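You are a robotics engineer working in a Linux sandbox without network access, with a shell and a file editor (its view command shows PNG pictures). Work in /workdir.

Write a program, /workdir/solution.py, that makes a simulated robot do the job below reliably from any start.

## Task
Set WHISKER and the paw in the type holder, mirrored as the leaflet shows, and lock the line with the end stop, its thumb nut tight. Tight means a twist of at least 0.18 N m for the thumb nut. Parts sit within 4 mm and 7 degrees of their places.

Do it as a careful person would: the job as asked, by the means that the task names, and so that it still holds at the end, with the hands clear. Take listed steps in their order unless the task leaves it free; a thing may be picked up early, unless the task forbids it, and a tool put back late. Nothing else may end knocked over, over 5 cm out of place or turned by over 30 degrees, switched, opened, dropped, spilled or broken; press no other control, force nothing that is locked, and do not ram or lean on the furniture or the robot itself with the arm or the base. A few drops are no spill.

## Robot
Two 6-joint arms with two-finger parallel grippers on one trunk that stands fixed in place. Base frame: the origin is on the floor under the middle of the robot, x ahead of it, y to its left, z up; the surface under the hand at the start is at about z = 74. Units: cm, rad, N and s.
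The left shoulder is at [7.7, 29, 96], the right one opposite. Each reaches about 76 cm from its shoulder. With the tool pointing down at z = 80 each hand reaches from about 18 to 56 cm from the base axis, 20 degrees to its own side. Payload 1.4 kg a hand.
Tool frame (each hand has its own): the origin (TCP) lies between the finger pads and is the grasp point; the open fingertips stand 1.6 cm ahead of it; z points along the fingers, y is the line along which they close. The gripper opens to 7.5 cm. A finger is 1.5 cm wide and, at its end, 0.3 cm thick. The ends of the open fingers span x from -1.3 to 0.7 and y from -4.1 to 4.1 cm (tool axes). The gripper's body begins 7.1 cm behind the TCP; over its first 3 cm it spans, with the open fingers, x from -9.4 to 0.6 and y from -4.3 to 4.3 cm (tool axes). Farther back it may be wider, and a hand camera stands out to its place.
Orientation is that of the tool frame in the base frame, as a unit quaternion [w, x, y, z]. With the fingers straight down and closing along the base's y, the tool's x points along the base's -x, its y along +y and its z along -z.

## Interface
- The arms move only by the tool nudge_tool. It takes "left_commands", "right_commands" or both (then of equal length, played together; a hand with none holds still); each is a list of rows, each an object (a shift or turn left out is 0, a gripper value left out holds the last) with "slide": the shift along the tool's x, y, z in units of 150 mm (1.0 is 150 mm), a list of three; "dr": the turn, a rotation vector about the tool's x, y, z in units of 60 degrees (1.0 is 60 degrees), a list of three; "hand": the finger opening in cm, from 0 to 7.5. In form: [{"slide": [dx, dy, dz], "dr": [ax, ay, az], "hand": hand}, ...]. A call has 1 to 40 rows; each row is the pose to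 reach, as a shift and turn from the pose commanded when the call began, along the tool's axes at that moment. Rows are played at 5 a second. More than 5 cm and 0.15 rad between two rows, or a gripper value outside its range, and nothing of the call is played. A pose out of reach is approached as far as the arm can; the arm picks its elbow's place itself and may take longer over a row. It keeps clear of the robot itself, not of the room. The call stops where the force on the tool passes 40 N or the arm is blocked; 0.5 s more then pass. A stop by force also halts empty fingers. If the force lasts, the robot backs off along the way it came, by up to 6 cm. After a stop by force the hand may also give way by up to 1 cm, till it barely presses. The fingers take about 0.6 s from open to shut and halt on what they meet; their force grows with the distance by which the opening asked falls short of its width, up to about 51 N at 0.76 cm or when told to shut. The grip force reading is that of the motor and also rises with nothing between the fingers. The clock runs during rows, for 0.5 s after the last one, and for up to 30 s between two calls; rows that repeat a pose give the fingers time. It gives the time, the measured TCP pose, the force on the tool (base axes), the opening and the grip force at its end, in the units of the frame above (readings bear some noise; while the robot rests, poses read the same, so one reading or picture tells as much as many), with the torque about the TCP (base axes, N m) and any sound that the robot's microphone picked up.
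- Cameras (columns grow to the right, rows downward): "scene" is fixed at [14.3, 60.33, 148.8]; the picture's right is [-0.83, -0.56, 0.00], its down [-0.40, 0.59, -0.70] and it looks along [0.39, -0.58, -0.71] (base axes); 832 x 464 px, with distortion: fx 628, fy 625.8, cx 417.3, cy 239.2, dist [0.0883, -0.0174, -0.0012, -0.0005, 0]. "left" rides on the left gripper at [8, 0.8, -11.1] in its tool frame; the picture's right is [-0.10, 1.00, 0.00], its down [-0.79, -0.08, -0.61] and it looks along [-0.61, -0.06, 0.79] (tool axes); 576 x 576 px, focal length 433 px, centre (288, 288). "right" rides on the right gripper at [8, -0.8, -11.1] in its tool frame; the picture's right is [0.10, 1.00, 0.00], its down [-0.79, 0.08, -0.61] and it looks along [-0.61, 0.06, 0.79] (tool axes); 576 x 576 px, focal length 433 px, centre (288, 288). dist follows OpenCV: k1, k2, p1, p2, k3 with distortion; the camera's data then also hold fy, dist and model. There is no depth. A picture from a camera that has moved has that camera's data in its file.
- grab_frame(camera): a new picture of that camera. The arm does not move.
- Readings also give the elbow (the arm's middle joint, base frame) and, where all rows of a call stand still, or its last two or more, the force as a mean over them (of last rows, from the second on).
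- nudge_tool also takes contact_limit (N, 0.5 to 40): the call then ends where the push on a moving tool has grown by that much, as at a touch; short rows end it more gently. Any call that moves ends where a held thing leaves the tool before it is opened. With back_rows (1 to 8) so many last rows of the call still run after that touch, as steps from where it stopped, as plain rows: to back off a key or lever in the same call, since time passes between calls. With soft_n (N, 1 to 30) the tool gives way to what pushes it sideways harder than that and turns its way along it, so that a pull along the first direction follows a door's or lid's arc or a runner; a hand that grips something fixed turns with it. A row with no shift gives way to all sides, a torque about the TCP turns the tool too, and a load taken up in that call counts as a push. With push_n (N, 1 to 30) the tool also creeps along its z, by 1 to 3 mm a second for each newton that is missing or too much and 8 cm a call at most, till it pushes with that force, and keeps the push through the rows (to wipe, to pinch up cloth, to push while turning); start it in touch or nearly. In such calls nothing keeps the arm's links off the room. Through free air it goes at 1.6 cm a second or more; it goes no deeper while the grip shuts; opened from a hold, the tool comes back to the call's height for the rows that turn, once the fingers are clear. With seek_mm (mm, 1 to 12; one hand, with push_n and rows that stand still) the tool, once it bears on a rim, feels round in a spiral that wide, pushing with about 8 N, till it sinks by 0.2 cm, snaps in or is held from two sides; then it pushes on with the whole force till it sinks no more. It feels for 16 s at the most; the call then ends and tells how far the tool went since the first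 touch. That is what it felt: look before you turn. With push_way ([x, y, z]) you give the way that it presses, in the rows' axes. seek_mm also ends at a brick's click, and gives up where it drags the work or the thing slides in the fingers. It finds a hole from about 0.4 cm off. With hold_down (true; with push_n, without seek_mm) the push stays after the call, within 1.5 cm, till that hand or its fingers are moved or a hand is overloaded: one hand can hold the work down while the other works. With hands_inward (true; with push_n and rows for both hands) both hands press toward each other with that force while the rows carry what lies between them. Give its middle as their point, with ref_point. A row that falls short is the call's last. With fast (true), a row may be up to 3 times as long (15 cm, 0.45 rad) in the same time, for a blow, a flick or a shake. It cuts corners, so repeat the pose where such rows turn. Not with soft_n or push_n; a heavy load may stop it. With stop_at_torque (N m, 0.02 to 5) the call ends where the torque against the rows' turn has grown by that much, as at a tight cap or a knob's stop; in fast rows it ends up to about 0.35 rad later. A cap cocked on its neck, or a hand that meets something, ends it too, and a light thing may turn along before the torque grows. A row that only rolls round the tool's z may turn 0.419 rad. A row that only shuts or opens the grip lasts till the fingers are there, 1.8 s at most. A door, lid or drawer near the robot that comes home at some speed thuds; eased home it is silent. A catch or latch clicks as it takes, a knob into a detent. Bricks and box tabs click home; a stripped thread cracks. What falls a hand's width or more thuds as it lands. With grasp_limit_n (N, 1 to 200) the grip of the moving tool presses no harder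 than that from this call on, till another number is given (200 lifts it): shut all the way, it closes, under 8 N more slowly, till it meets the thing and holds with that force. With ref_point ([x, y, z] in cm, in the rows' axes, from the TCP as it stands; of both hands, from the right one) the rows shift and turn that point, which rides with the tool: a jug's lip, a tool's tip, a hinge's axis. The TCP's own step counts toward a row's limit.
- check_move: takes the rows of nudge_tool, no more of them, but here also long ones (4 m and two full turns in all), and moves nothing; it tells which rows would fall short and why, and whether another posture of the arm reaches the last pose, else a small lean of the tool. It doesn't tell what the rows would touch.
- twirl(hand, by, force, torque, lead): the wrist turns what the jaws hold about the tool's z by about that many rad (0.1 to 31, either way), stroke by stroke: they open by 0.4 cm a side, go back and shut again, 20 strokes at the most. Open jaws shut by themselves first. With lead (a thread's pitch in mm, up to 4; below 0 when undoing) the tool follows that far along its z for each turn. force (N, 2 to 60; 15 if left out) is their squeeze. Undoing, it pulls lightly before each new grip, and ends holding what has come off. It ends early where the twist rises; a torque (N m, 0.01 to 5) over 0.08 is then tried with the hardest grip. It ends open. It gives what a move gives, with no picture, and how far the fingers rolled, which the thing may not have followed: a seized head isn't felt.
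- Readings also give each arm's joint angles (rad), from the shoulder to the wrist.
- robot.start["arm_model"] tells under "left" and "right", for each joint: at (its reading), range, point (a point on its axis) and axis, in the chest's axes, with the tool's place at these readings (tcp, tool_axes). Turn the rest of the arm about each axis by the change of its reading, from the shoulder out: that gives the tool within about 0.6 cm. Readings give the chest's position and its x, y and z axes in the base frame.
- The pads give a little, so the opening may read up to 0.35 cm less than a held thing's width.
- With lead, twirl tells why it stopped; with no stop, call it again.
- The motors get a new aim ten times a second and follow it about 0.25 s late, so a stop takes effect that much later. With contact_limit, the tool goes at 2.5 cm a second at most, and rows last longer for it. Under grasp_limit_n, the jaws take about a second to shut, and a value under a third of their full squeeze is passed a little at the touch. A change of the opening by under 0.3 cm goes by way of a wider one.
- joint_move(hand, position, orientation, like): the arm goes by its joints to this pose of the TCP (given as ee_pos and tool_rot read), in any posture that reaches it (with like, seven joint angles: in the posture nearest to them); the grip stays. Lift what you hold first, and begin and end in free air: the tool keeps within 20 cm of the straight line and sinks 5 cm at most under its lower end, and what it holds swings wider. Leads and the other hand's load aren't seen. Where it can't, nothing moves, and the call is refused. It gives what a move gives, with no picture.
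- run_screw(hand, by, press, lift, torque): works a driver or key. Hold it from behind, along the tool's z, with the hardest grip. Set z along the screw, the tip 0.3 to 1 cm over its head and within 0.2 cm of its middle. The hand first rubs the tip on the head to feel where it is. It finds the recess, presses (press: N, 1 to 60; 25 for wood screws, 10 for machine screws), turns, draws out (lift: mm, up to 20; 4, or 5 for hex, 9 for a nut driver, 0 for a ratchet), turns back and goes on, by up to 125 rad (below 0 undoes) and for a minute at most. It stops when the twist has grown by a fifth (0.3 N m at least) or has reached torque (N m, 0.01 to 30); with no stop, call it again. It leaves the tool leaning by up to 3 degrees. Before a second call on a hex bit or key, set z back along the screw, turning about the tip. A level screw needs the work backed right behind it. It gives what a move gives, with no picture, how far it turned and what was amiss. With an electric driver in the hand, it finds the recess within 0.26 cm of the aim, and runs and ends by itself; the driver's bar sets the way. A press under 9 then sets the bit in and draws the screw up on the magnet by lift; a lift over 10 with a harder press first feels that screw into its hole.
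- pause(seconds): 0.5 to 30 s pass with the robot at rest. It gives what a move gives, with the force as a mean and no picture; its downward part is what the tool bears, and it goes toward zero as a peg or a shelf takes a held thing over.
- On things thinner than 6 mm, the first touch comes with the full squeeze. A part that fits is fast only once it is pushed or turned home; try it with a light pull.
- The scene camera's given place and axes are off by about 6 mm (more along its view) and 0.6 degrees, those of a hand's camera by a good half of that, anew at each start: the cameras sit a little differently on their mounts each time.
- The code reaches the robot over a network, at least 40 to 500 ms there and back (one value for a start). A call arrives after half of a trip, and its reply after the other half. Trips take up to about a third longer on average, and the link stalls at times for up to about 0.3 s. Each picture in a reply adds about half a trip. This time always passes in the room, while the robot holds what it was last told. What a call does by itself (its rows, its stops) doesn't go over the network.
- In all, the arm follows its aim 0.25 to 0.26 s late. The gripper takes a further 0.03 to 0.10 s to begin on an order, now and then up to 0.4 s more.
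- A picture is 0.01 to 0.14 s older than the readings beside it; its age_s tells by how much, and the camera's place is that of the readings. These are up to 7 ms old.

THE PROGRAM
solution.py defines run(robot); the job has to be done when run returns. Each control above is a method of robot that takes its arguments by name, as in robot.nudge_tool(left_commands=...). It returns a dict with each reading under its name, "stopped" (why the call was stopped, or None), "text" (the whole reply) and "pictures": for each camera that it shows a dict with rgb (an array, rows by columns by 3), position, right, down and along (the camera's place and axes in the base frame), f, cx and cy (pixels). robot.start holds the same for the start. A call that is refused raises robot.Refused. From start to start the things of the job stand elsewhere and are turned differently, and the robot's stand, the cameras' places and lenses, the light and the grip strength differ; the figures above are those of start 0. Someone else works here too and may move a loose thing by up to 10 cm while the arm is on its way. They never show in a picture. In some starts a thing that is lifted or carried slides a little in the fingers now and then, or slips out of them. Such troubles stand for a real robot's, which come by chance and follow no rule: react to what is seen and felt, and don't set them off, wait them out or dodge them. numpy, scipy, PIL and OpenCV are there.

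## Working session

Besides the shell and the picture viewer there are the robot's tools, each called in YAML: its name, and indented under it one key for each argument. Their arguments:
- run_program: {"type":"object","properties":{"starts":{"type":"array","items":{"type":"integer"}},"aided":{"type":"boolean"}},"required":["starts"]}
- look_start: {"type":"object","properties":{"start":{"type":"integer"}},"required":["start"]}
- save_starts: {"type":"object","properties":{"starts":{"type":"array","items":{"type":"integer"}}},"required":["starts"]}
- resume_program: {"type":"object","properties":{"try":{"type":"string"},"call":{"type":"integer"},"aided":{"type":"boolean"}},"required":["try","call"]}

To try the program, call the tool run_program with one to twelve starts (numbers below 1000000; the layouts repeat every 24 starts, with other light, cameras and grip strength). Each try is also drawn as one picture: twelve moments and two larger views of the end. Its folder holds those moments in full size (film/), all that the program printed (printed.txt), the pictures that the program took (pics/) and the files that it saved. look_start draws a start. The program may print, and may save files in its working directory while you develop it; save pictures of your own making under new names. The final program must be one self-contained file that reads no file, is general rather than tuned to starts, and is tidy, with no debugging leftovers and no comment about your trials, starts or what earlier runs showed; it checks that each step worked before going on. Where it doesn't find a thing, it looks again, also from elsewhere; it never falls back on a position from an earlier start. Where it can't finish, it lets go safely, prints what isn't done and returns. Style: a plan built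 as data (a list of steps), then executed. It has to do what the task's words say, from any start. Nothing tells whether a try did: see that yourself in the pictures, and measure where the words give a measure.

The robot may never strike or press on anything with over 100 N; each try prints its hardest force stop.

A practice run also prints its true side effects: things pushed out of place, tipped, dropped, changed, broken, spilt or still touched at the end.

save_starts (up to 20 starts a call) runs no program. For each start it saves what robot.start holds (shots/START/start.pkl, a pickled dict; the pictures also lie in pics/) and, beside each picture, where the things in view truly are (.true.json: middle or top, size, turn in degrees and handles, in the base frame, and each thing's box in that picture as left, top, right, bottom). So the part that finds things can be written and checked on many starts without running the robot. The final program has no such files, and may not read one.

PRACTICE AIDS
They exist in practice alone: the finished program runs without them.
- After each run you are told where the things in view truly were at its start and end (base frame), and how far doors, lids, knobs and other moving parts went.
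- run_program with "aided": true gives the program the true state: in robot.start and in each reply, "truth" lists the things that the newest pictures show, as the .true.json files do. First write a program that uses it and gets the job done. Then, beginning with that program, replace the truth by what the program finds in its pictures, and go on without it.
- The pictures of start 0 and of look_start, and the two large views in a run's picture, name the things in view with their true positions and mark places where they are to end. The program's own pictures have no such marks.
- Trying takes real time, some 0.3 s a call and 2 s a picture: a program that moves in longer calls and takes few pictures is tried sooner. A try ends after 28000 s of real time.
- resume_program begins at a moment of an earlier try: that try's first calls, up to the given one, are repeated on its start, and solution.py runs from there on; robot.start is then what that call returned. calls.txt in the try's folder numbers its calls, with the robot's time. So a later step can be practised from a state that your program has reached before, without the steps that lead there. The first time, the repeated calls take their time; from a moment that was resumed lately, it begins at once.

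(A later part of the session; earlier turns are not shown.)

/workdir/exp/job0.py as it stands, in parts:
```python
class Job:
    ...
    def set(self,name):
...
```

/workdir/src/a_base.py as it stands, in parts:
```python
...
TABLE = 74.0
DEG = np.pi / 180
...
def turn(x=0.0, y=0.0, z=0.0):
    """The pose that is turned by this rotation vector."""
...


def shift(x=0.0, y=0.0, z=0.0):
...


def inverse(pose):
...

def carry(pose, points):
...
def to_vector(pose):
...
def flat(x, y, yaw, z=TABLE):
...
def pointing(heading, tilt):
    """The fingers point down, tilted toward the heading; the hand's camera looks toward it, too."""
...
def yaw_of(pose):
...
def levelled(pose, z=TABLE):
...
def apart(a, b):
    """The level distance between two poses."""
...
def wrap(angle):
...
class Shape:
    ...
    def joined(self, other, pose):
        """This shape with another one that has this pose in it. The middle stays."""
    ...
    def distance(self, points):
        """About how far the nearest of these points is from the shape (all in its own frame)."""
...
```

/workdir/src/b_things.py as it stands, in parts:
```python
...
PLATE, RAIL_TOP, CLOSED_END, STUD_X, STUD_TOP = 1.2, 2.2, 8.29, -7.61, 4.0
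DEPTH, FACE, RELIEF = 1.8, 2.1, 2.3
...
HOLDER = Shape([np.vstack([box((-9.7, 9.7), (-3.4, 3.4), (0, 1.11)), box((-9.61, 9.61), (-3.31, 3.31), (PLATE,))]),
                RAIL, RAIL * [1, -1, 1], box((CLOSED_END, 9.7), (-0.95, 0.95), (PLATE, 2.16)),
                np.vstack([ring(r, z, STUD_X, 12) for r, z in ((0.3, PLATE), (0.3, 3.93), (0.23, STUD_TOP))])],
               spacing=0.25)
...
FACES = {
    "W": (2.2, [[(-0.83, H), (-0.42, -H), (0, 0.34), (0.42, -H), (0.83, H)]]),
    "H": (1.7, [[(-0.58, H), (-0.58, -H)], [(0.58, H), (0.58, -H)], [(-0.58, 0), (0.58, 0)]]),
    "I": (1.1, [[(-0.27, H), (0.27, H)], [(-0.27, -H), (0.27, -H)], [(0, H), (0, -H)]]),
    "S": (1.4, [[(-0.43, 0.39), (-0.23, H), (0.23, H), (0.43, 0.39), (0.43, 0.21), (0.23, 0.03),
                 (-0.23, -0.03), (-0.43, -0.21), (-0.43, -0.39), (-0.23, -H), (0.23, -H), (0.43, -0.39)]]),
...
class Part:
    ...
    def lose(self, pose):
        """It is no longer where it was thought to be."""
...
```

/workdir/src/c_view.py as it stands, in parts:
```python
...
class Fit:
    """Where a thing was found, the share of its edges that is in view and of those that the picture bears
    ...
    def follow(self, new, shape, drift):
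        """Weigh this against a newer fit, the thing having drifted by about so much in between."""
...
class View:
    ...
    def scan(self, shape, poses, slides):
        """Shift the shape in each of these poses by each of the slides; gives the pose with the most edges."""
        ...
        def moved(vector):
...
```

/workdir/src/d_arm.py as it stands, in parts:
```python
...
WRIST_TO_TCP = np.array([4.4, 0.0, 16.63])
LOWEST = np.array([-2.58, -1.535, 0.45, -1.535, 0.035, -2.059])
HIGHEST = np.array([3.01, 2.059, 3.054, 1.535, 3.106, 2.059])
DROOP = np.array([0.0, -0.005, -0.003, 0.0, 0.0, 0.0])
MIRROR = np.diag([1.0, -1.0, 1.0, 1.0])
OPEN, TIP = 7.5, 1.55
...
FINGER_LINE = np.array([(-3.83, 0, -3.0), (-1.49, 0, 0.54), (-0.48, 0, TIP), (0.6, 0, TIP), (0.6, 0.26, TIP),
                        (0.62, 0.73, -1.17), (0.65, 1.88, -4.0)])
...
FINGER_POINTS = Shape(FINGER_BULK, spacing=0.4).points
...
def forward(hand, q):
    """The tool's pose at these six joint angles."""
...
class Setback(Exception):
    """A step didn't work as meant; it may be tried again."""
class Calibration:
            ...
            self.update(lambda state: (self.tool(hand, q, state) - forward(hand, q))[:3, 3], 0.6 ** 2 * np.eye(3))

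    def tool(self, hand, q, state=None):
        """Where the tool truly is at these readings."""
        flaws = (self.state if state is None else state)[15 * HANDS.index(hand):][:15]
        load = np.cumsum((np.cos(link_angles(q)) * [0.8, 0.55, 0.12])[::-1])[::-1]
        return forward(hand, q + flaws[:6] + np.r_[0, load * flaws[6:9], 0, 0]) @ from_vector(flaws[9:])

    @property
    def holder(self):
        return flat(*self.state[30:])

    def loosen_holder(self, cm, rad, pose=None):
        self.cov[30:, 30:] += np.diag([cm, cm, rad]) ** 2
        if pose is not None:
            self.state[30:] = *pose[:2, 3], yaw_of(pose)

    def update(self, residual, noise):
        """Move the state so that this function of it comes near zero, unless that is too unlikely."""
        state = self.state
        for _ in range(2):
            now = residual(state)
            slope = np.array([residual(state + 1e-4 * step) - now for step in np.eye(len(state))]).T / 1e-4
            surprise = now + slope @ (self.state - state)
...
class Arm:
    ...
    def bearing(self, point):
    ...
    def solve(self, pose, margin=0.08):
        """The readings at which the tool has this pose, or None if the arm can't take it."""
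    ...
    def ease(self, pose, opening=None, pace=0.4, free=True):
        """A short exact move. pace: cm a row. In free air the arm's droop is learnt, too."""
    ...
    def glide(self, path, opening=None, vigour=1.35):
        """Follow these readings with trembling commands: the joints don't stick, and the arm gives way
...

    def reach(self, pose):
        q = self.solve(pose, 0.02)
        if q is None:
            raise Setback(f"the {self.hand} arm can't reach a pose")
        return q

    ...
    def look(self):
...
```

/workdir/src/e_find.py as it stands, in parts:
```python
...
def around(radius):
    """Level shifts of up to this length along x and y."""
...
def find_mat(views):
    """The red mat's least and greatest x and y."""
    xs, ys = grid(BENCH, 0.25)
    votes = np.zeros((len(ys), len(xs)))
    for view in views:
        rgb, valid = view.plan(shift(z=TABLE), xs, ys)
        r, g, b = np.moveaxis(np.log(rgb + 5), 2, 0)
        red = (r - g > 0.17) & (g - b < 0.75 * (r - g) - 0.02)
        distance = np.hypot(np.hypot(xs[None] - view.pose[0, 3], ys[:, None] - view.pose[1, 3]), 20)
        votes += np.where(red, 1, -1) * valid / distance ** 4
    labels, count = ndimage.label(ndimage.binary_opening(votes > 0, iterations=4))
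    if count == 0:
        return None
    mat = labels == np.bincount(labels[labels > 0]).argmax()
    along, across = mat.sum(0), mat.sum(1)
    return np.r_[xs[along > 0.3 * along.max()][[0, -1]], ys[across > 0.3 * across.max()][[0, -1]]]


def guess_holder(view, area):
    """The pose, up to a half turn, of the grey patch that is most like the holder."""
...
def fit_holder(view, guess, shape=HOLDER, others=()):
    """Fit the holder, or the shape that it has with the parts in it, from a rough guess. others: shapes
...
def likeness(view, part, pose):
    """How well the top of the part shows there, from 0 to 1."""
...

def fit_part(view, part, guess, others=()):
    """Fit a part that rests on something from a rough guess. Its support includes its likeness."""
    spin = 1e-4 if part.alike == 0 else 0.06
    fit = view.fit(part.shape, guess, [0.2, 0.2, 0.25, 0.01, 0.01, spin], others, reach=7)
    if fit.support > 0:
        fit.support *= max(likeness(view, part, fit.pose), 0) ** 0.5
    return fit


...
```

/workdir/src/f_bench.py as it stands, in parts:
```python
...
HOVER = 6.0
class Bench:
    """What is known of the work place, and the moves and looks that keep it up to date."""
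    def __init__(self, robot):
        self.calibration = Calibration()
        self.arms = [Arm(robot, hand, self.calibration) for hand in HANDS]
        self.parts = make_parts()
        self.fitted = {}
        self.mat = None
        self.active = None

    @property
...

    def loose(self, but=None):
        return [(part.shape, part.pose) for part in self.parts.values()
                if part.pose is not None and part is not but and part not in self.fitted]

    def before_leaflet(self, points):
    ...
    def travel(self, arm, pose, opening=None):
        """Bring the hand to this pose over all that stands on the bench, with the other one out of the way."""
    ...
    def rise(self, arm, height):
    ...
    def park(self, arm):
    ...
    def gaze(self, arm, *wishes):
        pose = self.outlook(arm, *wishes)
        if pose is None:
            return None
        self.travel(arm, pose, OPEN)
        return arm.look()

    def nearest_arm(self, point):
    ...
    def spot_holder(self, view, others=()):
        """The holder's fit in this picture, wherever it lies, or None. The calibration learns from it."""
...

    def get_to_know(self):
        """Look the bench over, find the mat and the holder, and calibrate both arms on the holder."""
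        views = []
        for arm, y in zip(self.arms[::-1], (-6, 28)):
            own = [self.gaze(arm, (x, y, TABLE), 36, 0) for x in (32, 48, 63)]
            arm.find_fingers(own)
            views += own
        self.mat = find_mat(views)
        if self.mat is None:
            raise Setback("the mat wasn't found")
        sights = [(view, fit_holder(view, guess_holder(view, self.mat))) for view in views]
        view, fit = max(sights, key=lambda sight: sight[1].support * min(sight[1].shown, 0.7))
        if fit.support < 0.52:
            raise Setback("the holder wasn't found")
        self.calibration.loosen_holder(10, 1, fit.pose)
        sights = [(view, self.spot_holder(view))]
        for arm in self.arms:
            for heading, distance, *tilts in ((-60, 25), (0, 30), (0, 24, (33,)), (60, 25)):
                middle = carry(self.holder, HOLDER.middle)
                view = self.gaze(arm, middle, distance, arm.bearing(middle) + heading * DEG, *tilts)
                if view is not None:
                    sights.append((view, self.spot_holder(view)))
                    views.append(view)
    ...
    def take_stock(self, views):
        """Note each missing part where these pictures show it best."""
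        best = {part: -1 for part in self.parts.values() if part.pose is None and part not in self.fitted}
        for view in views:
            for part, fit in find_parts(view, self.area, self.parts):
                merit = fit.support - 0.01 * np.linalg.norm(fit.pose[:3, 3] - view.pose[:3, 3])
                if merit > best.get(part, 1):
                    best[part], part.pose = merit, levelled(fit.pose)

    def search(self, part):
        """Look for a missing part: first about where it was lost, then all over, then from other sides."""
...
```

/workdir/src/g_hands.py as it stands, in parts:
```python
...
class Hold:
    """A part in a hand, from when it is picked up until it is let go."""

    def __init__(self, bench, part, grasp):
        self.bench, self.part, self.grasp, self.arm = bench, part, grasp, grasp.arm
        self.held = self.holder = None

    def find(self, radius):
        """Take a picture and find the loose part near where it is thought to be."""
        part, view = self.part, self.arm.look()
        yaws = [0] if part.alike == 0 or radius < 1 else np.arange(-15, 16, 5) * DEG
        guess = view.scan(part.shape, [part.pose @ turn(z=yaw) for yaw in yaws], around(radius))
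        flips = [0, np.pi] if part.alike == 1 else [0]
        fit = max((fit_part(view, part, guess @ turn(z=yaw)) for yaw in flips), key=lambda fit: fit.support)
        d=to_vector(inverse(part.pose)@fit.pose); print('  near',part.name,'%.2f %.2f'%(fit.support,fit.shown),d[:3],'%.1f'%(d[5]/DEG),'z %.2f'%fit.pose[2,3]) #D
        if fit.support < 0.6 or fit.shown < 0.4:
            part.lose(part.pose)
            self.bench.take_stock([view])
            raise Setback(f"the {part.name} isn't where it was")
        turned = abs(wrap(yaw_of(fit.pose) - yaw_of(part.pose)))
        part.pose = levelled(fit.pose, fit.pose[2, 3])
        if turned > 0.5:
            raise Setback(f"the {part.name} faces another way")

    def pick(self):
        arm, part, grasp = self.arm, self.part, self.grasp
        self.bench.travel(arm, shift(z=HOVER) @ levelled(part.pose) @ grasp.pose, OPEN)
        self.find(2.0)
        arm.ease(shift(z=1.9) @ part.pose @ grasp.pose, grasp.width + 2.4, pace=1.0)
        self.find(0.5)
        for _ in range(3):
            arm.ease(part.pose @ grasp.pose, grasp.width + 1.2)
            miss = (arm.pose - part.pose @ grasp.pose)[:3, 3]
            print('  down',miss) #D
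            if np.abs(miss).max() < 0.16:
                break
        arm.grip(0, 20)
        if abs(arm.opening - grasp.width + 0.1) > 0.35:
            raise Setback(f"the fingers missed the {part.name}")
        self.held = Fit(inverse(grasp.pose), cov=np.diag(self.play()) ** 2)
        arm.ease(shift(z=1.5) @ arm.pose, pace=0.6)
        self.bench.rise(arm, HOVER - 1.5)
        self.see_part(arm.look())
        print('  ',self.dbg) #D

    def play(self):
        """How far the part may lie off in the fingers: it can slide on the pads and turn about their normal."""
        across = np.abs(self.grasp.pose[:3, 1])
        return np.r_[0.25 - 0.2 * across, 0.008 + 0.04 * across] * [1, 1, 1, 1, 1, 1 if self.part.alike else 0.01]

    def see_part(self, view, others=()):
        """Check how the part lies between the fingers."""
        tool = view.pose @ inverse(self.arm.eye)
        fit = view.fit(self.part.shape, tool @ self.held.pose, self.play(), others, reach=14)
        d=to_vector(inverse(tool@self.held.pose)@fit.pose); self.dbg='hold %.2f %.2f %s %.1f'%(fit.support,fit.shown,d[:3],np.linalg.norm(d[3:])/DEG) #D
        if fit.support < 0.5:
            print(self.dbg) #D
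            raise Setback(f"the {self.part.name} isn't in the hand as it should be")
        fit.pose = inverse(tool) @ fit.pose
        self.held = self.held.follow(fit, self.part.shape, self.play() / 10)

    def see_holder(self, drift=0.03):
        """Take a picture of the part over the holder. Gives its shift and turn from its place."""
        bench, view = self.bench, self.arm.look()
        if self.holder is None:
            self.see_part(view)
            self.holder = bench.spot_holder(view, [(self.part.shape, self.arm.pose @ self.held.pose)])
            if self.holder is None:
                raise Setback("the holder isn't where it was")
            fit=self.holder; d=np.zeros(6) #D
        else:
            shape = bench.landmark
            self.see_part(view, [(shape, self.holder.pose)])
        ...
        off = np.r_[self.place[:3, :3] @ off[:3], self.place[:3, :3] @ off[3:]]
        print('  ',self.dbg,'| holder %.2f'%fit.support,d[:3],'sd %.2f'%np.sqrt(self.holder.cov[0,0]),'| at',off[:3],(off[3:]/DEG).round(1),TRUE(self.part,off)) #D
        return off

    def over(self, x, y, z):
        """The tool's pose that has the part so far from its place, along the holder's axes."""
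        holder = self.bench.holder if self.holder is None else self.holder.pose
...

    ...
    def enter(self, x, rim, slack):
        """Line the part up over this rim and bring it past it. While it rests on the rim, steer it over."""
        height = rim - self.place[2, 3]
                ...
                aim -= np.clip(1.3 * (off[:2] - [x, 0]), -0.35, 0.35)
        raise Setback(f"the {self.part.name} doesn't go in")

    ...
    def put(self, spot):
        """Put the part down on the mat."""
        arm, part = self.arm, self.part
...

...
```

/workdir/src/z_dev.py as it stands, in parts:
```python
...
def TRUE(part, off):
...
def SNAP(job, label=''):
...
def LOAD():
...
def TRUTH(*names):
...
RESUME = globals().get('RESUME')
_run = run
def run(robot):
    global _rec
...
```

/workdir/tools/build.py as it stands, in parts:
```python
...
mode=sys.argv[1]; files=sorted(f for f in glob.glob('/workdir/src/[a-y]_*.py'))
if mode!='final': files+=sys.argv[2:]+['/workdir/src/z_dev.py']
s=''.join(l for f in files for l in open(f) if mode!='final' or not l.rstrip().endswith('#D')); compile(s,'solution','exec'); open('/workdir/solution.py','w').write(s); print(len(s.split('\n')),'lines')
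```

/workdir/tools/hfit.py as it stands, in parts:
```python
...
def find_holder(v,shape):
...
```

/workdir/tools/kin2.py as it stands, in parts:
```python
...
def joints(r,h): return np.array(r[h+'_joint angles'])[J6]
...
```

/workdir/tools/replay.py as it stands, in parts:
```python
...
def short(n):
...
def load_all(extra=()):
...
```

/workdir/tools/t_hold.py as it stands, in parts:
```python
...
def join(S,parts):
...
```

```bash
cd /workdir && cat tools/summ.py tools/dev.py; ls shots shots/0 shots/0/pics; python3 tools/summ.py | head -60 | cut -c1-220
```

```text
import json,pickle,numpy as np,cv2
for s in range(24):
    T={}
    for c in ['scene','left','right']:
        for t in json.load(open(f'shots/{s}/pics/000_{c}.true.json'))['things']:
            T[t['name']]=t
    d=pickle.load(open(f'shots/{s}/start.pkl','rb'))
    print(s, 'L',d['left_ee_pos'],'R',d['right_ee_pos'], 'cam',d['pictures']['scene']['position'], d['chest position'])
    print('   ',' '.join(f"{n.replace('brass ','').replace(' type','')}:({t['centre'][0]:.0f},{t['centre'][1]:.0f},{t.get('yaw',0):.0f})" for n,t in T.items() if 'brass' in n or n in('type holder','end stop','thumb nut')), T['type holder']['foot_top_z'],T['type holder']['size'])
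for k in range(2):
  ims=[cv2.imread(f'shots/{s}/pics/000_scene.png') for s in range(12*k,12*k+12)]
  ims=[cv2.resize(i,(624,348),interpolation=cv2.INTER_AREA) for i in ims]
  cv2.imwrite(f'view/scenes{k}.png',np.vstack([np.hstack(ims[i*3:i*3+3]) for i in range(4)]))
import sys,pickle,json,glob,time
sys.path.insert(0,'/workdir/tools')
import numpy as np, cv2
from mont import mont
np.set_printoptions(precision=2,suppress=True,linewidth=220)
def load_src(*names):
    g={}
    for n in names: exec(compile(open(f'/workdir/src/{n}.py').read(),n,'exec'),g)
    return g
shots:
0
1
10
11
12
13
14
15
16
17
18
19
2
20
21
22
23
3
4
5
6
7
8
9

shots/0:
pics
start.pkl

shots/0/pics:
000_left.json
000_left.png
000_left.true.json
000_right.json
000_right.png
000_right.true.json
000_scene.json
000_scene.png
000_scene.true.json
0 L [30.79, 12.33, 95.8] R [34.2, -19.39, 95.77] cam [ 14.3   60.33 148.8 ] [-0.02, -0.0, 96.01]
    type holder:(52,11,-118) w:(38,18,130) h:(58,-6,-51) i:(42,2,142) s:(55,-2,-60) k:(44,32,6) e:(34,-6,-112) r:(40,25,-81) paw:(45,-4,-176) end stop:(34,0,-111) thumb nut:(50,-9,34) [74.0, 78.0] [19.4, 6.8, 4.0]
1 L [32.87, 22.16, 95.6] R [26.23, -7.42, 98.32] cam [ 24.66  69.93 155.26] [0.02, 0.02, 95.99]
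    type holder:(53,16,-91) w:(49,3,-19) h:(37,-8,-163) i:(34,36,-55) s:(50,-1,117) k:(48,30,-16) e:(62,9,-170) r:(36,18,-171) paw:(32,13,-61) end stop:(65,15,39) thumb nut:(32,-0,-146) [74.0, 78.0] [19.4, 6.8, 4.0]
2 L [27.76, 44.32, 95.5] R [34.82, -18.51, 95.81] cam [ 10.1   16.13 171.17] [-0.01, -0.01, 96.01]
    type holder:(54,-10,-85) w:(47,20,-87) h:(37,-14,-49) i:(36,10,-90) s:(33,-13,63) k:(27,6,42) e:(40,22,37) r:(58,22,176) paw:(38,3,113) end stop:(30,25,-92) thumb nut:(36,-6,128) [74.0, 78.0] [19.4, 6.8, 4.0]
3 L [30.26, 13.5, 100.86] R [26.23, -46.09, 100.43] cam [ 13.51 -36.41 174.86] [-0.02, -0.0, 96.0]
    type holder:(43,3,-136) w:(36,18,-100) h:(32,22,-84) i:(54,2,-155) s:(51,-13,-14) k:(48,21,51) e:(30,-4,-119) r:(36,-18,11) paw:(27,1,78) end stop:(44,-20,-47) thumb nut:(37,-11,30) [74.0, 78.0] [19.4, 6.8, 4.0]
4 L [34.25, 19.58, 95.75] R [28.04, -43.37, 98.04] cam [-13.91 -45.13 162.41] [-0.0, 0.01, 95.99]
    type holder:(40,15,-111) w:(28,36,47) h:(52,14,179) i:(29,28,22) k:(53,32,89) e:(45,-2,121) r:(44,30,138) paw:(31,6,-109) end stop:(52,19,-122) thumb nut:(39,-2,-64) [74.0, 78.0] [19.4, 6.8, 4.0]
5 L [29.25, 31.88, 95.71] R [27.01, -2.18, 95.81] cam [ 11.36  86.42 132.19] [0.0, 0.0, 96.01]
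    type holder:(46,32,178) w:(41,16,-35) h:(45,3,-6) i:(41,48,-80) s:(44,22,141) k:(32,12,107) e:(62,6,11) r:(32,34,-84) paw:(63,23,-117) end stop:(36,41,22) thumb nut:(59,11,120) [74.0, 78.0] [19.4, 6.8, 4.0]
6 L [28.6, 27.1, 101.18] R [26.32, -5.4, 95.8] cam [ 39.81  82.83 137.75] [0.0, 0.0, 96.01]
    type holder:(58,20,-84) w:(51,27,-107) h:(59,1,129) i:(42,20,3) s:(42,7,-46) k:(44,26,-16) e:(54,36,-94) r:(46,21,-149) paw:(65,4,65) end stop:(62,35,176) thumb nut:(47,16,40) [74.0, 78.0] [19.4, 6.8, 4.0]
7 L [30.76, 30.17, 95.68] R [26.89, -3.55, 95.8] cam [  4.36 -47.69 187.24] [0.01, 0.0, 96.0]
    type holder:(56,24,1) w:(41,33,-166) h:(58,15,-68) i:(66,6,-89) s:(49,6,178) k:(39,45,-111) e:(54,16,-91) r:(32,42,-168) paw:(37,-10,67) end stop:(48,13,-43) thumb nut:(58,31,157) [74.0, 78.0] [19.4, 6.8, 4.0]
8 L [29.05, 56.08, 95.82] R [26.47, -7.78, 101.56] cam [ 24.98  21.61 177.17] [-0.0, 0.02, 96.01]
    type holder:(54,8,97) w:(45,11,-151) h:(64,-6,103) i:(52,30,140) s:(37,12,71) k:(32,8,-114) e:(59,25,101) r:(39,16,92) paw:(45,1,-74) end stop:(40,35,-32) thumb nut:(65,6,-90) [74.0, 78.0] [19.4, 6.8, 4.0]
9 L [32.61, 22.63, 98.41] R [29.17, -40.91, 95.4] cam [ 39.15  73.25 139.89] [-0.0, 0.0, 95.99]
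    type holder:(66,22,62) w:(51,16,-4) h:(51,28,101) i:(42,14,97) s:(49,3,-150) k:(46,36,-23) e:(50,21,149) r:(45,27,-85) paw:(64,1,-148) end stop:(50,-5,77) thumb nut:(55,1,73) [74.0, 78.0] [19.4, 6.8, 4.0]
10 L [27.78, 28.18, 102.75] R [30.07, -39.19, 95.38] cam [  0.71  -8.27 173.86] [-0.02, 0.0, 96.0]
    type holder:(48,16,101) w:(38,-4,11) h:(31,20,146) i:(42,34,77) s:(29,-5,110) k:(40,10,-43) e:(58,4,137) r:(60,10,-95) paw:(37,31,38) end stop:(50,-3,65) thumb nut:(58,17,-86) [74.0, 78.0] [19.4, 6.8, 4.0]
11 L [32.56, 22.45, 95.71] R [28.05, -42.85, 97.95] cam [ -5.32  63.12 125.07] [-0.01, 0.0, 96.0]
    type holder:(50,9,119) w:(41,-3,91) h:(48,-8,-174) i:(45,-4,48) s:(36,-2,-6) e:(34,-6,73) r:(28,21,81) paw:(35,9,-95) end stop:(36,17,-99) thumb nut:(30,31,-51) [74.0, 78.0] [19.4, 6.8, 4.0]
12 L [28.99, 17.08, 101.82] R [26.83, -5.38, 95.76] cam [ 11.33  74.16 132.07] [0.01, 0.02, 96.01]
    type holder:(50,-1,82) w:(41,28,-110) h:(48,27,-128) i:(30,-8,113) s:(59,-1,-170) k:(40,10,52) e:(41,6,75) r:(46,34,-29) paw:(36,13,-174) end stop:(49,16,-118) thumb nut:(28,-2,-154) [74.0, 78.0] [19.4, 6.8, 4.0]
13 L [28.24, 27.92, 98.74] R [26.79, -4.61, 95.72] cam [ 40.41 -39.86 157.84] [-0.01, -0.0, 96.01]
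    type holder:(52,15,-22) w:(40,25,126) h:(34,27,-40) i:(32,22,23) s:(48,3,-59) k:(60,36,-56) e:(34,-4,-50) r:(62,40,112) paw:(33,4,-92) end stop:(40,2,-13) thumb nut:(46,33,-133) [74.0, 78.0] [19.4, 6.8, 4.0]
14 L [24.13, 48.44, 99.86] R [30.83, -12.13, 95.73] cam [ 48.76 -51.75 140.57] [0.0, -0.0, 96.0]
    type holder:(61,18,-93) w:(47,13,-69) h:(64,2,110) i:(46,-6,175) s:(46,-12,-73) k:(43,16,-19) e:(42,3,64) r:(53,33,147) paw:(68,16,-38) end stop:(52,13,86) thumb nut:(50,4,-175) [74.0, 78.0] [19.4, 6.8, 4.0]
15 L [28.0, 44.1, 98.15] R [29.73, -15.12, 98.83] cam [ 20.83  57.45 163.29] [0.02, 0.01, 96.0]
    type holder:(60,-13,-82) w:(63,11,74) h:(38,-12,119) i:(45,15,-13) s:(52,-22,-175) k:(49,4,105) e:(54,20,77) r:(70,18,-124) paw:(38,-3,65) end stop:(41,5,-2) thumb nut:(56,3,153) [74.0, 78.0] [19.4, 6.8, 4.0]
16 L [26.36, 58.24, 95.75] R [32.21, -8.29, 95.84] cam [ 15.74  28.92 171.44] [0.0, -0.02, 95.98]
    type holder:(41,28,43) w:(50,41,125) h:(47,-6,20) i:(44,17,-157) s:(27,12,166) k:(28,18,17) e:(48,-2,81) r:(56,39,-27) paw:(53,13,121) end stop:(32,6,0) thumb nut:(28,-2,-32) [74.0, 78.0] [19.4, 6.8, 4.0]
17 L [30.78, 53.98, 95.99] R [31.05, -11.67, 95.84] cam [ 31.03  20.27 172.81] [0.01, 0.01, 96.0]
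    type holder:(45,3,168) w:(45,27,89) h:(46,17,88) i:(39,25,168) s:(60,-1,-14) k:(36,40,-73) e:(57,12,32) r:(40,15,-7) paw:(61,4,-64) end stop:(62,20,-175) thumb nut:(51,-9,-33) [74.0, 78.0] [19.4, 6.8, 4.0]
18 L [27.24, 28.92, 95.67] R [30.49, -38.1, 95.6] cam [ 32.37 -62.54 152.58] [0.01, 0.01, 95.99]
    type holder:(60,16,69) w:(50,10,-14) h:(49,24,22) i:(42,26,76) s:(56,31,-5) k:(65,33,-163) e:(50,16,-169) r:(73,25,128) paw:(55,0,-84) end stop:(48,30,104) thumb nut:(49,40,72) [74.0, 78.0] [19.4, 6.8, 4.0]
19 L [34.86, 18.37, 95.77] R [31.9, -8.85, 95.83] cam [ 12.89  71.12 140.13] [0.01, -0.0, 95.98]
    type holder:(48,3,91) w:(60,15,131) h:(41,-4,-145) i:(38,21,3) s:(28,8,-9) k:(34,10,-64) e:(32,-12,119) r:(39,6,-53) paw:(26,0,127) end stop:(43,23,-133) thumb nut:(34,26,-15) [74.0, 78.0] [19.4, 6.8, 4.0]
20 L [23.99, 48.95, 100.89] R [28.22, -43.46, 98.05] cam [ 24.06 -53.92 167.86] [0.0, -0.01, 96.01]
    type holder:(46,7,-176) w:(45,41,-38) h:(39,24,177) i:(58,15,-49) s:(44,21,-39) k:(40,15,-60) e:(49,-10,-120) r:(56,24,-14) paw:(60,2,-5) end stop:(47,29,-140) thumb nut:(59,-5,-11) [74.0, 78.0] [19.4, 6.8, 4.0]
21 L [34.58, 19.1, 95.74] R [26.02, -7.32, 97.87] cam [ 17.4    2.95 176.14] [-0.02, 0.01, 96.02]
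    type holder:(38,6,86) w:(34,26,-138) h:(28,30,163) i:(47,-0,-28) s:(48,10,89) k:(28,1,82) e:(51,-4,-80) r:(42,20,-58) paw:(29,18,66) end stop:(54,17,2) thumb nut:(42,-16,135) [74.0, 78.0] [19.4, 6.8, 4.0]
22 L [36.79, 23.4, 95.69] R [27.03, -44.75, 95.44] cam [ 33.05 -14.05 176.3 ] [0.0, -0.01, 95.99]
    type holder:(57,3,-88) w:(44,20,130) h:(54,-16,-43) i:(49,-10,108) s:(65,1,-127) k:(59,19,-164) e:(46,14,-2) r:(47,0,-126) paw:(45,-4,-43) end stop:(70,6,-59) thumb nut:(50,24,142) [74.0, 78.0] [19.4, 6.8, 4.0]
23 L [29.26, 26.64, 95.68] R [26.96, -0.69, 95.84] cam [ 29.12  79.91 134.04] [-0.01, 0.01, 96.01]
    type holder:(49,4,102) w:(38,16,54) h:(64,11,80) i:(47,21,149) s:(35,27,5) k:(54,28,-86) e:(40,11,-160) r:(51,22,78) paw:(60,15,-13) end stop:(35,7,-84) thumb nut:(46,26,-42) [74.0, 78.0] [19.4, 6.8, 4.0]
```

```bash
cd /workdir && rm src/g_hands.py && cat > src/g_plan.py <<'E'


# ---------------------------------------------------------------------------------- choosing moves

LEAD = 1.0
EASY_REACH, TRAIL = 48.0, 16.3


@dataclass(eq=False)
class Grasp:
    """A way to hold a part: the tool's pose in the part's frame, the width held, whether the part can
    be set in the holder like that, and how awkward it is."""
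    arm: Arm
    pose: np.ndarray
    width: float
    final: bool
    cost: float


def finger_span(pose, top):
    """How far along x a pad in this pose reaches at the least and the most below that height."""
    points = carry(pose, FINGER_POINTS[np.abs(FINGER_POINTS[:, 1]) < 1e-6])
    xs = points[points[:, 2] < top, 0]
    return xs.min(), xs.max()


def pinch(tilt, tips):
    """The tool's pose with its fingertips at this height and the ends of its pads about the z axis."""
    pose = pointing(0, tilt)
    pose = shift(z=tips - carry(pose, FINGER_LINE)[:, 2].min()) @ pose
    return shift(-np.mean(finger_span(pose, tips + 0.65))) @ pose


def grasps(arms, part):
    """The grasps from above. On a type that is to be set, the pads stay behind its leading side."""
    tips = {"end stop": 0.75, "thumb nut": 0.6}.get(part.name, 1.15)
    for quarter, tilt in itertools.product(range(4 if part.alike else 1), (0, 15, 30, 42, -15)):
        across = quarter % 2 == 1
        length, width = part.size[1::-1] if across else part.size[:2]
        pose = pinch(tilt * DEG, tips)
        if part.glyph is not None and not across:
            low, high = finger_span(pose, RELIEF)
            pose = shift(min(0, length / 2 - 0.12 - high) if quarter == 0 else max(0, 0.12 - length / 2 - low)) @ pose
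        if abs(carry(pose, FINGER_LINE[2:4])[:, 0].mean()) < length / 2 - 0.05:
            final = not across and bool(part.alike or tilt == 0)
            for arm in arms:
                yield Grasp(arm, turn(z=quarter * np.pi / 2) @ pose, width, final, (tilt / 20) ** 2 + 0.3 * (tilt < 0))


def aliases(part, pose):
    """The poses that are the same as this one for a part of that symmetry."""
    count = part.alike or 12
    return [pose @ turn(z=2 * np.pi * k / count) for k in range(count)]


def stretch(q):
    """How awkward a posture is: with a straight elbow the arm is hard to steer."""
    tight = np.maximum(0.35 - np.minimum(q - LOWEST, HIGHEST - q), 0).sum()
    return 3 * tight + 0.15 * abs(q[5]) + (max(1.05 - q[2], 0) / 0.2) ** 2


def spot_of(pose):
    """Where a pose is on the bench, as a complex number."""
    return complex(*pose[:2, 3])


class Planner:
    """Finds out how a part gets into the holder: at once, or by way of a spot where it is gripped anew;
    and how the holder gets to where the arms reach it well."""

    def __init__(self, bench):
        self.bench = bench
        self.rng = np.random.default_rng(0)

    def effort(self, grasp, pose, things, spare):
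        """How awkward the grasp is on a part in this pose, with the fingers opened by spare; inf if it won't do."""
        tool = pose @ grasp.pose
        high = grasp.arm.solve(shift(z=TABLE + HOVER - pose[2, 3]) @ tool, 0.09)
        if high is None or grasp.arm.solve(tool, 0.09) is None:
            return np.inf
        room = self.bench.room(tool, grasp.width + spare, things)
        return np.inf if room < 0.15 else grasp.cost + stretch(high) + 3 * max(0.8 - room, 0)

    def takes(self, part, ways, pose):
        """The grasps that work on the part when it stands loose in this pose, as (effort, grasp, alias)."""
        things = [*self.bench.loose(part), (self.bench.landmark, self.bench.holder)]
        options = [(self.effort(grasp, alias, things, 1.2), grasp, alias)
                   for grasp in ways for alias in aliases(part, pose)]
        return sorted((option for option in options if option[0] < np.inf), key=lambda option: option[0])

    def sets(self, part, ways, holder, things):
        """The grasps with which the part can be set in the holder, as (effort, grasp, place)."""
        places = [part.place] if part.alike else aliases(part, part.place)
        options = [(grasp.cost + max(self.effort(grasp, holder @ shift(-back) @ place, things, 1.0)
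                                     for back in (-1.0, LEAD)), grasp, place)
                   for grasp in ways if grasp.final for place in places]
        return sorted((option for option in options if option[0] < np.inf), key=lambda option: option[0])

    def free_spots(self, part, course):
        """Poses in which the part could be put down on the mat, clear of all else, in random order."""
        things = self.bench.loose(part) + [(HOLDER, pose) for pose in course[::-3] + course[:1]]
        for _ in range(1500):
            x, y = self.rng.uniform(self.bench.mat[::2] + 2, self.bench.mat[1::2] - 2)
            if all(shape.distance(carry(inverse(place), [(x, y, TABLE + 0.5)])) > 2.6 + part.size[0] / 2
                   for shape, place in things):
                yield flat(x, y, self.rng.uniform(-np.pi, np.pi))

    def route(self, part, course=None):
        """The part's next move, as (grasp, pose to take it in, where to put it, whether that is its place).
        With the holder's course given, it is a move out of its way."""
        bench, best, route = self.bench, np.inf, None
        ways = list(grasps(bench.arms, part))
        takes = self.takes(part, ways, part.pose)
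        sets = self.sets(part, ways, course[-1], []) if course else self.sets(part, ways, bench.holder, bench.loose(part))
        if not takes or not sets:
            raise Setback(f"no arm can bring the {part.name} to its place")
        for (first, grasp, alias), (last, same, place) in itertools.product(takes, () if course else sets):
            if grasp is same and first + last < best:
                best, route = first + last, (grasp, alias, place, True)
        firsts = {grasp: (effort, alias) for effort, grasp, alias in takes[:8][::-1]}
        lasts = {grasp: effort for effort, grasp, _ in sets[::-1] if effort < sets[0][0] + 2}
        least = takes[0][0] + sets[0][0] + 4
        for count, spot in enumerate(self.free_spots(part, course or [bench.holder])):
            if best < least + 0.5 + 0.04 * count:
                break
            onward = [effort + lasts[grasp] for effort, grasp, _ in self.takes(part, lasts, spot)]
            for effort, grasp, alias in self.takes(part, firsts, spot) if onward else ():
                total = firsts[grasp][0] + effort + min(onward) + 4 + 0.02 * apart(spot, part.pose)
                if total < best:
                    best, route = total, (grasp, firsts[grasp][1], alias, False)
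        if route is None:
            raise Setback(f"there is no room to grip the {part.name} anew")
        print('route',part.name,'%.1f'%best,'n',count,route[0].arm.hand,'tilt %.0f'%(np.arccos(-route[0].pose[2,2])/DEG),'q %.0f'%(np.arctan2(route[0].pose[0,1],route[0].pose[1,1])/DEG),part.pose[:2,3],route[3] or route[2][:2,3]) #D
        return route

    def resting_spot(self, part, grasp):
        """A handy pose in which to put down a part that is held like this."""
        options = [option for spot in itertools.islice(self.free_spots(part, [self.bench.holder]), 80)
                   for option in self.takes(part, [grasp], spot)[:1]]
        if not options:
            raise Setback(f"there is no room to put the {part.name} down")
        return min(options, key=lambda option: option[0] + 0.05 * apart(option[2], grasp.arm.pose))[2]

    def strain(self, stud, axis):
        """By how many cm the empty places lie beyond easy reach, with the holder's stud there and its x that way."""
        worst = 0
        for part in self.bench.missing:
            place, least = stud + (part.place[0, 3] - STUD_X) * axis, np.inf
            for arm, sign in itertools.product(self.bench.arms, (1, -1)):
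                span = place - complex(*arm.shoulder[:2])
                heading = sign * axis if part.alike else span / abs(span)
                wrist = span + WRIST_TO_TCP[0] * heading
                least = np.minimum(least, np.where(np.abs(np.angle(heading / wrist)) < 1.75, np.abs(wrist), np.inf))
            worst = np.maximum(worst, least - EASY_REACH)
        return worst

    def course(self):
        """If the holder lies too far: the arm that is to tow it by its stud, its poses on the way and the
        parts that stand there. It trails behind like a cart."""
        bench, rng = self.bench, np.random.default_rng(0)
        start, axes = spot_of(bench.holder @ shift(STUD_X)), [np.full(6000, np.exp(1j * yaw_of(bench.holder)))]
        strain = self.strain(start, axes[0][0])
        if strain < 2.5:
            return None
        end, bend = rng.normal(size=(2, 6000, 2)) @ [1, 1j] * rng.uniform(3, 16, 6000)
        t = np.linspace(0, 1, 25)[:, None]
        studs = start + t * end + t * (1 - t) * bend
        for step in np.diff(studs, axis=0):
            axes.append(axes[-1] * np.exp(-1j * (step / axes[-1]).imag / TRAIL))
        axes = np.array(axes)
        middles = studs - STUD_X * axes
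        blocked = {}
        for part in bench.missing:
            if part.pose is not None:
                local = (spot_of(part.pose) - middles) / axes
                gap = np.maximum(np.abs(local.real) - 9.7, np.abs(local.imag) - 3.4)
                blocked[part] = gap.min(0) < np.minimum(2.0 + part.size[0] / 2, gap[0] - 0.3)
        corners = middles + axes * np.array([9.7 + 3.4j, 9.7 - 3.4j, -9.7 + 3.4j, -9.7 - 3.4j])[:, None, None]
        x0, x1, y0, y1 = bench.mat
        off_mat = np.max([x0 - corners.real, corners.real - x1, y0 - corners.imag, corners.imag - y1], axis=(0, 1))
        spans = np.array([np.abs(studs - complex(*arm.shoulder[:2])).max(0) for arm in bench.arms])
        left = self.strain(studs[-1], axes[-1])
        cost = (0.12 * np.abs(np.diff(studs, axis=0)).sum(0) + 2.5 * sum(blocked.values()) + 2 * left
                + 10 * np.maximum(off_mat.max(0) - np.maximum(off_mat[0], 1), 0) + 2 * np.maximum(spans.min(0) - 61, 0))
        k = cost.argmin()
        if left[k] > strain - 1.5:
            return None
        poses = [flat(middle.real, middle.imag, np.angle(axis)) for middle, axis in zip(middles[:, k], axes[:, k])]
        print('course strain %.1f -> %.1f cost %.1f'%(strain,left[k],cost[k]),np.round(studs[[0,12,-1],k],1),'yaw %.0f %.0f'%(yaw_of(poses[0])/DEG,yaw_of(poses[-1])/DEG),'span %.0f'%spans[:,k].min(),[p.name for p in blocked if blocked[p][k]]) #D
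        return bench.arms[spans[:, k].argmin()], poses, [part for part in blocked if blocked[part][k]]
E
cat > src/h_hold.py <<'E'


# ---------------------------------------------------------------------------------- handling a part

class Hold:
    """A part in a hand, from when it is picked up until it is let go."""

    def __init__(self, bench, part, grasp):
        self.bench, self.part, self.grasp, self.arm = bench, part, grasp, grasp.arm
        self.held = self.holder = self.place = None

    @property
    def gripping(self):
        return self.held is not None and self.arm.opening > 0.7

    @property
    def pose(self):
        return self.arm.pose @ self.held.pose

    def find(self, radius):
        """Take a picture and find the loose part near where it is thought to be."""
        part, view = self.part, self.arm.look()
        yaws = [0] if part.alike == 0 or radius < 1 else np.arange(-15, 16, 5) * DEG
        guess = view.scan(part.shape, [part.pose @ turn(z=yaw) for yaw in yaws], around(radius))
        flips = [0, np.pi] if part.alike == 1 else [0]
        fit = max((fit_part(view, part, guess @ turn(z=yaw), rise=0.15 + 0.15 * radius) for yaw in flips),
                  key=lambda fit: fit.support)
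        d=to_vector(inverse(part.pose)@fit.pose); print('  near',part.name,'%.2f %.2f'%(fit.support,fit.shown),d[:3],'%.1f'%(d[5]/DEG),'z %.2f'%fit.pose[2,3]) #D
        if fit.support < 0.6 or fit.shown < 0.4:
            part.lose(part.pose)
            self.bench.take_stock([view])
            raise Setback(f"the {part.name} isn't where it was")
        turned = abs(wrap(yaw_of(fit.pose) - yaw_of(part.pose)))
        part.pose = levelled(fit.pose, fit.pose[2, 3])
        if turned > 0.5:
            raise Setback(f"the {part.name} faces another way")

    def take(self):
        """Come down on the part and grip it."""
        arm, part, grasp = self.arm, self.part, self.grasp
        arm.ease(shift(z=1.9) @ part.pose @ grasp.pose, grasp.width + 2.4, pace=1.0)
        self.find(0.5)
        for _ in range(3):
            arm.ease(part.pose @ grasp.pose, grasp.width + 1.2)
            print('  down',(arm.pose - part.pose @ grasp.pose)[:3, 3],'q2 %.2f'%arm.joints[2]) #D
            if np.abs(arm.pose - part.pose @ grasp.pose)[:3, 3].max() < 0.16:
                break
        arm.grip(0, 20)
        if abs(arm.opening - grasp.width + 0.1) > 0.35:
            raise Setback(f"the fingers missed the {part.name}")
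        self.held, self.holder = Fit(inverse(grasp.pose), cov=np.diag(self.play()) ** 2), None

    def pick(self):
        arm = self.arm
        self.bench.travel(arm, shift(z=HOVER) @ levelled(self.part.pose) @ self.grasp.pose, OPEN)
        self.find(2.0)
        self.take()
        arm.ease(shift(z=1.5) @ arm.pose, pace=0.6)
        self.bench.rise(arm, HOVER - 1.5)
        self.see_part(arm.look())
        print('  ',self.dbg) #D

    def play(self):
        """How far the part may lie off in the fingers: it can slide on the pads and turn about their normal."""
        across = np.abs(self.grasp.pose[:3, 1])
        return np.r_[0.25 - 0.2 * across, 0.008 + 0.04 * across] * [1, 1, 1, 1, 1, 1 if self.part.alike else 0.01]

    def see_part(self, view, others=()):
        """Check how the part lies between the fingers."""
        shape, tool = self.part.shape, view.pose @ inverse(self.arm.eye)
        fit = view.fit(shape, tool @ self.held.pose, self.play(), others, reach=14)
        if fit.support < 0.7:
            wide = view.fit(shape, tool @ self.held.pose, self.play() * [2, 2, 2, 4, 4, 4], others, reach=28)
            wide = view.fit(shape, wide.pose, self.play(), others)
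            fit = wide if wide.support > fit.support + 0.08 else fit
        d=to_vector(inverse(tool@self.held.pose)@fit.pose); self.dbg='hold %.2f %.2f %s %.1f'%(fit.support,fit.shown,d[:3],np.linalg.norm(d[3:])/DEG) #D
        if fit.support < 0.5 or not self.gripping:
            print(self.dbg,self.arm.opening) #D
            raise Setback(f"the {self.part.name} isn't in the hand as it should be")
        fit.pose = inverse(tool) @ fit.pose
        self.held = self.held.follow(fit, shape, self.play() / 10)

    def see_holder(self, drift=0.03):
        """Take a picture of the part over the holder. Gives its shift and turn from its place."""
        bench, view = self.bench, self.arm.look()
        if self.holder is None:
            self.see_part(view)
            fit = bench.spot_holder(view, [(self.part.shape, self.pose)])
            d=np.zeros(6) #D
        else:
            shape = bench.landmark
            self.see_part(view, [(shape, self.holder.pose)])
            fit = view.fit(shape, self.holder.pose, [0.1 + drift, 0.1 + drift, 0.1, 0.01, 0.01, 0.01 + drift / 10],
                           [(self.part.shape, self.pose)], reach=14)
            d=to_vector(inverse(self.holder.pose)@fit.pose) #D
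        if fit is None or fit.support < 0.45:
            raise Setback("the holder isn't where it was")
        drifts = [drift, drift, 0.03, 0.004, 0.004, drift / 7]
        self.holder = fit if self.holder is None else self.holder.follow(fit, HOLDER, drifts)
        off = to_vector(inverse(self.holder.pose @ self.place) @ self.pose)
        off = np.r_[self.place[:3, :3] @ off[:3], self.place[:3, :3] @ off[3:]]
        print('  ',self.dbg,'| holder %.2f'%fit.support,d[:3],'sd %.2f'%np.sqrt(self.holder.cov[0,0]),'| at',off[:3],(off[3:]/DEG).round(1),TRUE(self.part,off)) #D
        return off

    def over(self, x, y, z):
        """The tool's pose that has the part so far from its place, along the holder's axes."""
        holder = self.bench.holder if self.holder is None else self.holder.pose
        return holder @ shift(x, y, z) @ self.place @ inverse(self.held.pose)

    def approach(self, place):
        """Bring the part over its place, following the holder if it was moved."""
        self.place = place
        for _ in range(3):
            self.holder = None
            self.bench.travel(self.arm, self.over(0, 0, HOVER - place[2, 3]))
            if np.hypot(*self.see_holder()[:2]) < 2.5:
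                return
        raise Setback(f"the {self.part.name} doesn't get over its place")

    def line_up(self, goal, slack):
        for _ in range(4):
            self.arm.ease(self.over(*goal), pace=0.8)
            off = self.see_holder()
            if np.all(np.abs(off[:3] - goal) < slack) and np.abs(off[3:]).max() < 1.5 * DEG:
                return

    def enter(self, x, rim, slack):
        """Line the part up over this rim and bring it past it. While it rests on the rim, steer it over."""
        height = rim - self.place[2, 3]
        for _ in range(3):
            self.line_up([x, 0, height + 0.7], slack)
            aim = np.array([x, 0.0])
            for _ in range(5):
                self.arm.ease(self.over(*aim, height - 0.62), pace=0.25, free=False)
                off = self.see_holder(0.08)
                miss = off[:2] - [x, 0]
                if off[2] < height - 0.3 and np.all(np.abs(miss) < np.add(slack[:2], 0.25)):
                    return
                if off[2] < height - 0.3 or np.abs(aim - [x, 0]).max() > 0.8:
                    break
                aim -= np.clip(1.3 * miss, -0.3, 0.3)
            self.arm.ease(shift(z=height + 0.8 - off[2]) @ self.arm.pose, free=False)
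        raise Setback(f"the {self.part.name} doesn't go in")

    def seat(self, x=0.0, height=0.0):
        """Lower the part till it rests at this height or the fingertips do, and shift it to x."""
        tips = carry(inverse(self.held.pose), FINGER_LINE)[:, 2].min()
        height = max(height, RAIL_TOP - self.place[2, 3] - tips)
        for depth in (0, 0.6, 1.2):
            self.arm.ease(self.over(x, 0, height - depth), pace=0.25, free=False)
            if self.see_holder(0.15)[2] < height + 0.3:
                return
        raise Setback(f"the {self.part.name} sticks on its way down")

    def let_go(self):
        arm = self.arm
        arm.ease(arm.pose, free=False)
        self.part.pose = levelled(self.pose, self.pose[2, 3])
        arm.grip(arm.opening + 1.0)
        self.held = None
        arm.ease(shift(z=1.8) @ arm.pose, pace=0.6)
        arm.move(shift(z=3.5) @ arm.pose, OPEN)

    def put(self, spot, look=True):
        """Put the part down on the mat."""
        arm = self.arm
        self.bench.travel(arm, shift(z=HOVER) @ spot @ inverse(self.held.pose))
        if look:
            self.see_part(arm.look())
        goal = spot @ inverse(self.held.pose)
        arm.ease(shift(z=1.3) @ goal, pace=1.0)
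        for depth in (0.6, 1.2, 1.8):
            arm.ease(shift(z=-depth) @ goal, pace=0.3, free=False)
            print('  put',depth,(arm.pose-goal)[:3,3]) #D
            if arm.pose[2, 3] > goal[2, 3] - depth + 0.3:
                break
        self.let_go()
        self.find(1.0)

    def check_set(self, height=0.0):
        """Check that the part that was let go stands in the holder. Gives the gap before it."""
        bench, part = self.bench, self.part
        bench.calibration.loosen_holder(0.3, 0.03)
        view = self.arm.look()
        holder = bench.spot_holder(view, [(part.shape, part.pose)])
        if holder is None:
            holder = bench.find_holder()
            view = bench.last_view
        fit, off = bench.measure(view, holder, part, height)
        print('  SET',part.name,'%.2f %.2f'%(fit.support,holder.support),off[:3],off[3:]/DEG,TRUE(part,off+[0,0,height,0,0,0])) #D
        if fit.support < 0.42 or np.abs(off[1:3]).max() > 0.35 or np.abs(off[3:]).max() > 6 * DEG:
            part.lose(part.pose)
            raise Setback(f"the {part.name} doesn't stand in its place")
        part.pose = levelled(fit.pose, fit.pose[2, 3]) @ inverse(part.place) @ self.place
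        return -off[0]
E
cat > src/i_tow.py <<'E'


# ---------------------------------------------------------------------------------- towing the holder

def tow(bench, arm, course):
    """Pinch the holder's stud and draw it through these poses."""
    studs = np.array([carry(pose, [STUD_X, 0, 0]) for pose in course])
    way = np.r_[0, np.cumsum(np.linalg.norm(np.diff(studs, axis=0), axis=1))]
    studs = np.array([np.interp(np.linspace(0, way[-1], int(way[-1] / 0.7) + 2), way, c) for c in studs.T]).T

    def tool(stud, tilt):
        return flat(*stud[:2], arm.bearing(stud), stud[2]) @ pinch(tilt * DEG, 2.8)

    def effort(tilt):
        postures = [arm.solve(tool(stud, tilt)) for stud in [studs[0] + [0, 0, 4], *studs[::3], studs[-1] + [0, 0, 6]]]
        return np.inf if any(q is None for q in postures) else (tilt / 25) ** 2 + max(map(stretch, postures))

    tilt = min((0, 15, 25, 35, 42), key=effort)
    bench.travel(arm, shift(z=4) @ tool(studs[0], tilt), OPEN)
    for height in (1.6, 0):
        holder = bench.spot_holder(arm.look())
        if holder is None or apart(holder.pose, course[0]) > 1.5:
            raise Setback("the holder isn't where it was")
        studs += carry(holder.pose, [STUD_X, 0, 0]) - studs[0]
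        arm.ease(shift(z=height) @ tool(studs[0], tilt), 3.0, pace=0.8)
    arm.grip(0, 12)
    print('  tow tilt',tilt,'opening',arm.opening,(arm.pose-tool(studs[0],tilt))[:3,3]) #D
    if abs(arm.opening - 0.55) > 0.3:
        raise Setback("the fingers missed the holder's stud")
    bench.calibration.loosen_holder(5, 0.5, course[-1])
    arm.glide([arm.reach(tool(stud, tilt)) for stud in studs[1:]])
    print('  towed',arm.opening,(arm.pose-tool(studs[-1],tilt))[:3,3]) #D
    arm.ease(arm.pose, free=False)
    arm.grip(3.0)
    bench.rise(arm, 5)
    arm.grip(OPEN)
    bench.find_holder()
    print('  holder off plan',to_vector(inverse(course[-1])@bench.holder)[[0,1,5]]) #D
E
cat > src/j_nut.py <<'E'


# ---------------------------------------------------------------------------------- turning the nut

THREAD, PITCH = 0.6, 0.1
ROLL = 1.85
TWIST_AIM, TWIST_LEAST = 0.34, 0.27


class NutTurner:
    """Runs the nut down its stud with a light grip, in which it slips when it is home, and tightens it
    with the hardest one, pressing the holder down so that it doesn't turn along."""

    def __init__(self, bench, part):
        self.bench, self.part = bench, part
        self.turned = 0.0
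        self.arm = self.nut = self.home = self.rolls = None

    def tool(self, roll, up=0.0):
        x, y, z = self.nut
        return flat(x, y, self.arm.bearing(self.nut) + roll, z + up) @ shift(z=0.75 + TIP) @ pointing(0, 0)

    def path(self, rolls, up=0.0):
        return [self.arm.reach(self.tool(roll, up)) for roll in rolls]

    def begin(self):
        """Bring the nearer hand over the nut and find the longest stroke that it can make there."""
        bench = self.bench
        holder = bench.find_holder()
        self.home = self.nut = (holder.pose @ bench.fitted[self.part])[:3, 3]
        self.arm = bench.nearest_arm(self.nut)
        rolls = np.linspace(ROLL, -ROLL, 26)
        labels, count = ndimage.label([self.arm.solve(self.tool(roll, 3), 0.12) is not None for roll in rolls])
        if count == 0:
            raise Setback("no arm can turn the thumb nut")
        self.rolls = rolls[labels == np.bincount(labels[labels > 0]).argmax()]
        bench.travel(self.arm, self.tool(self.rolls[0], 3.5), OPEN)
        self.see(1.5)
        self.home = self.nut
        self.arm.ease(self.tool(self.rolls[0], 2), 4.6, pace=0.8)

    def see(self, radius):
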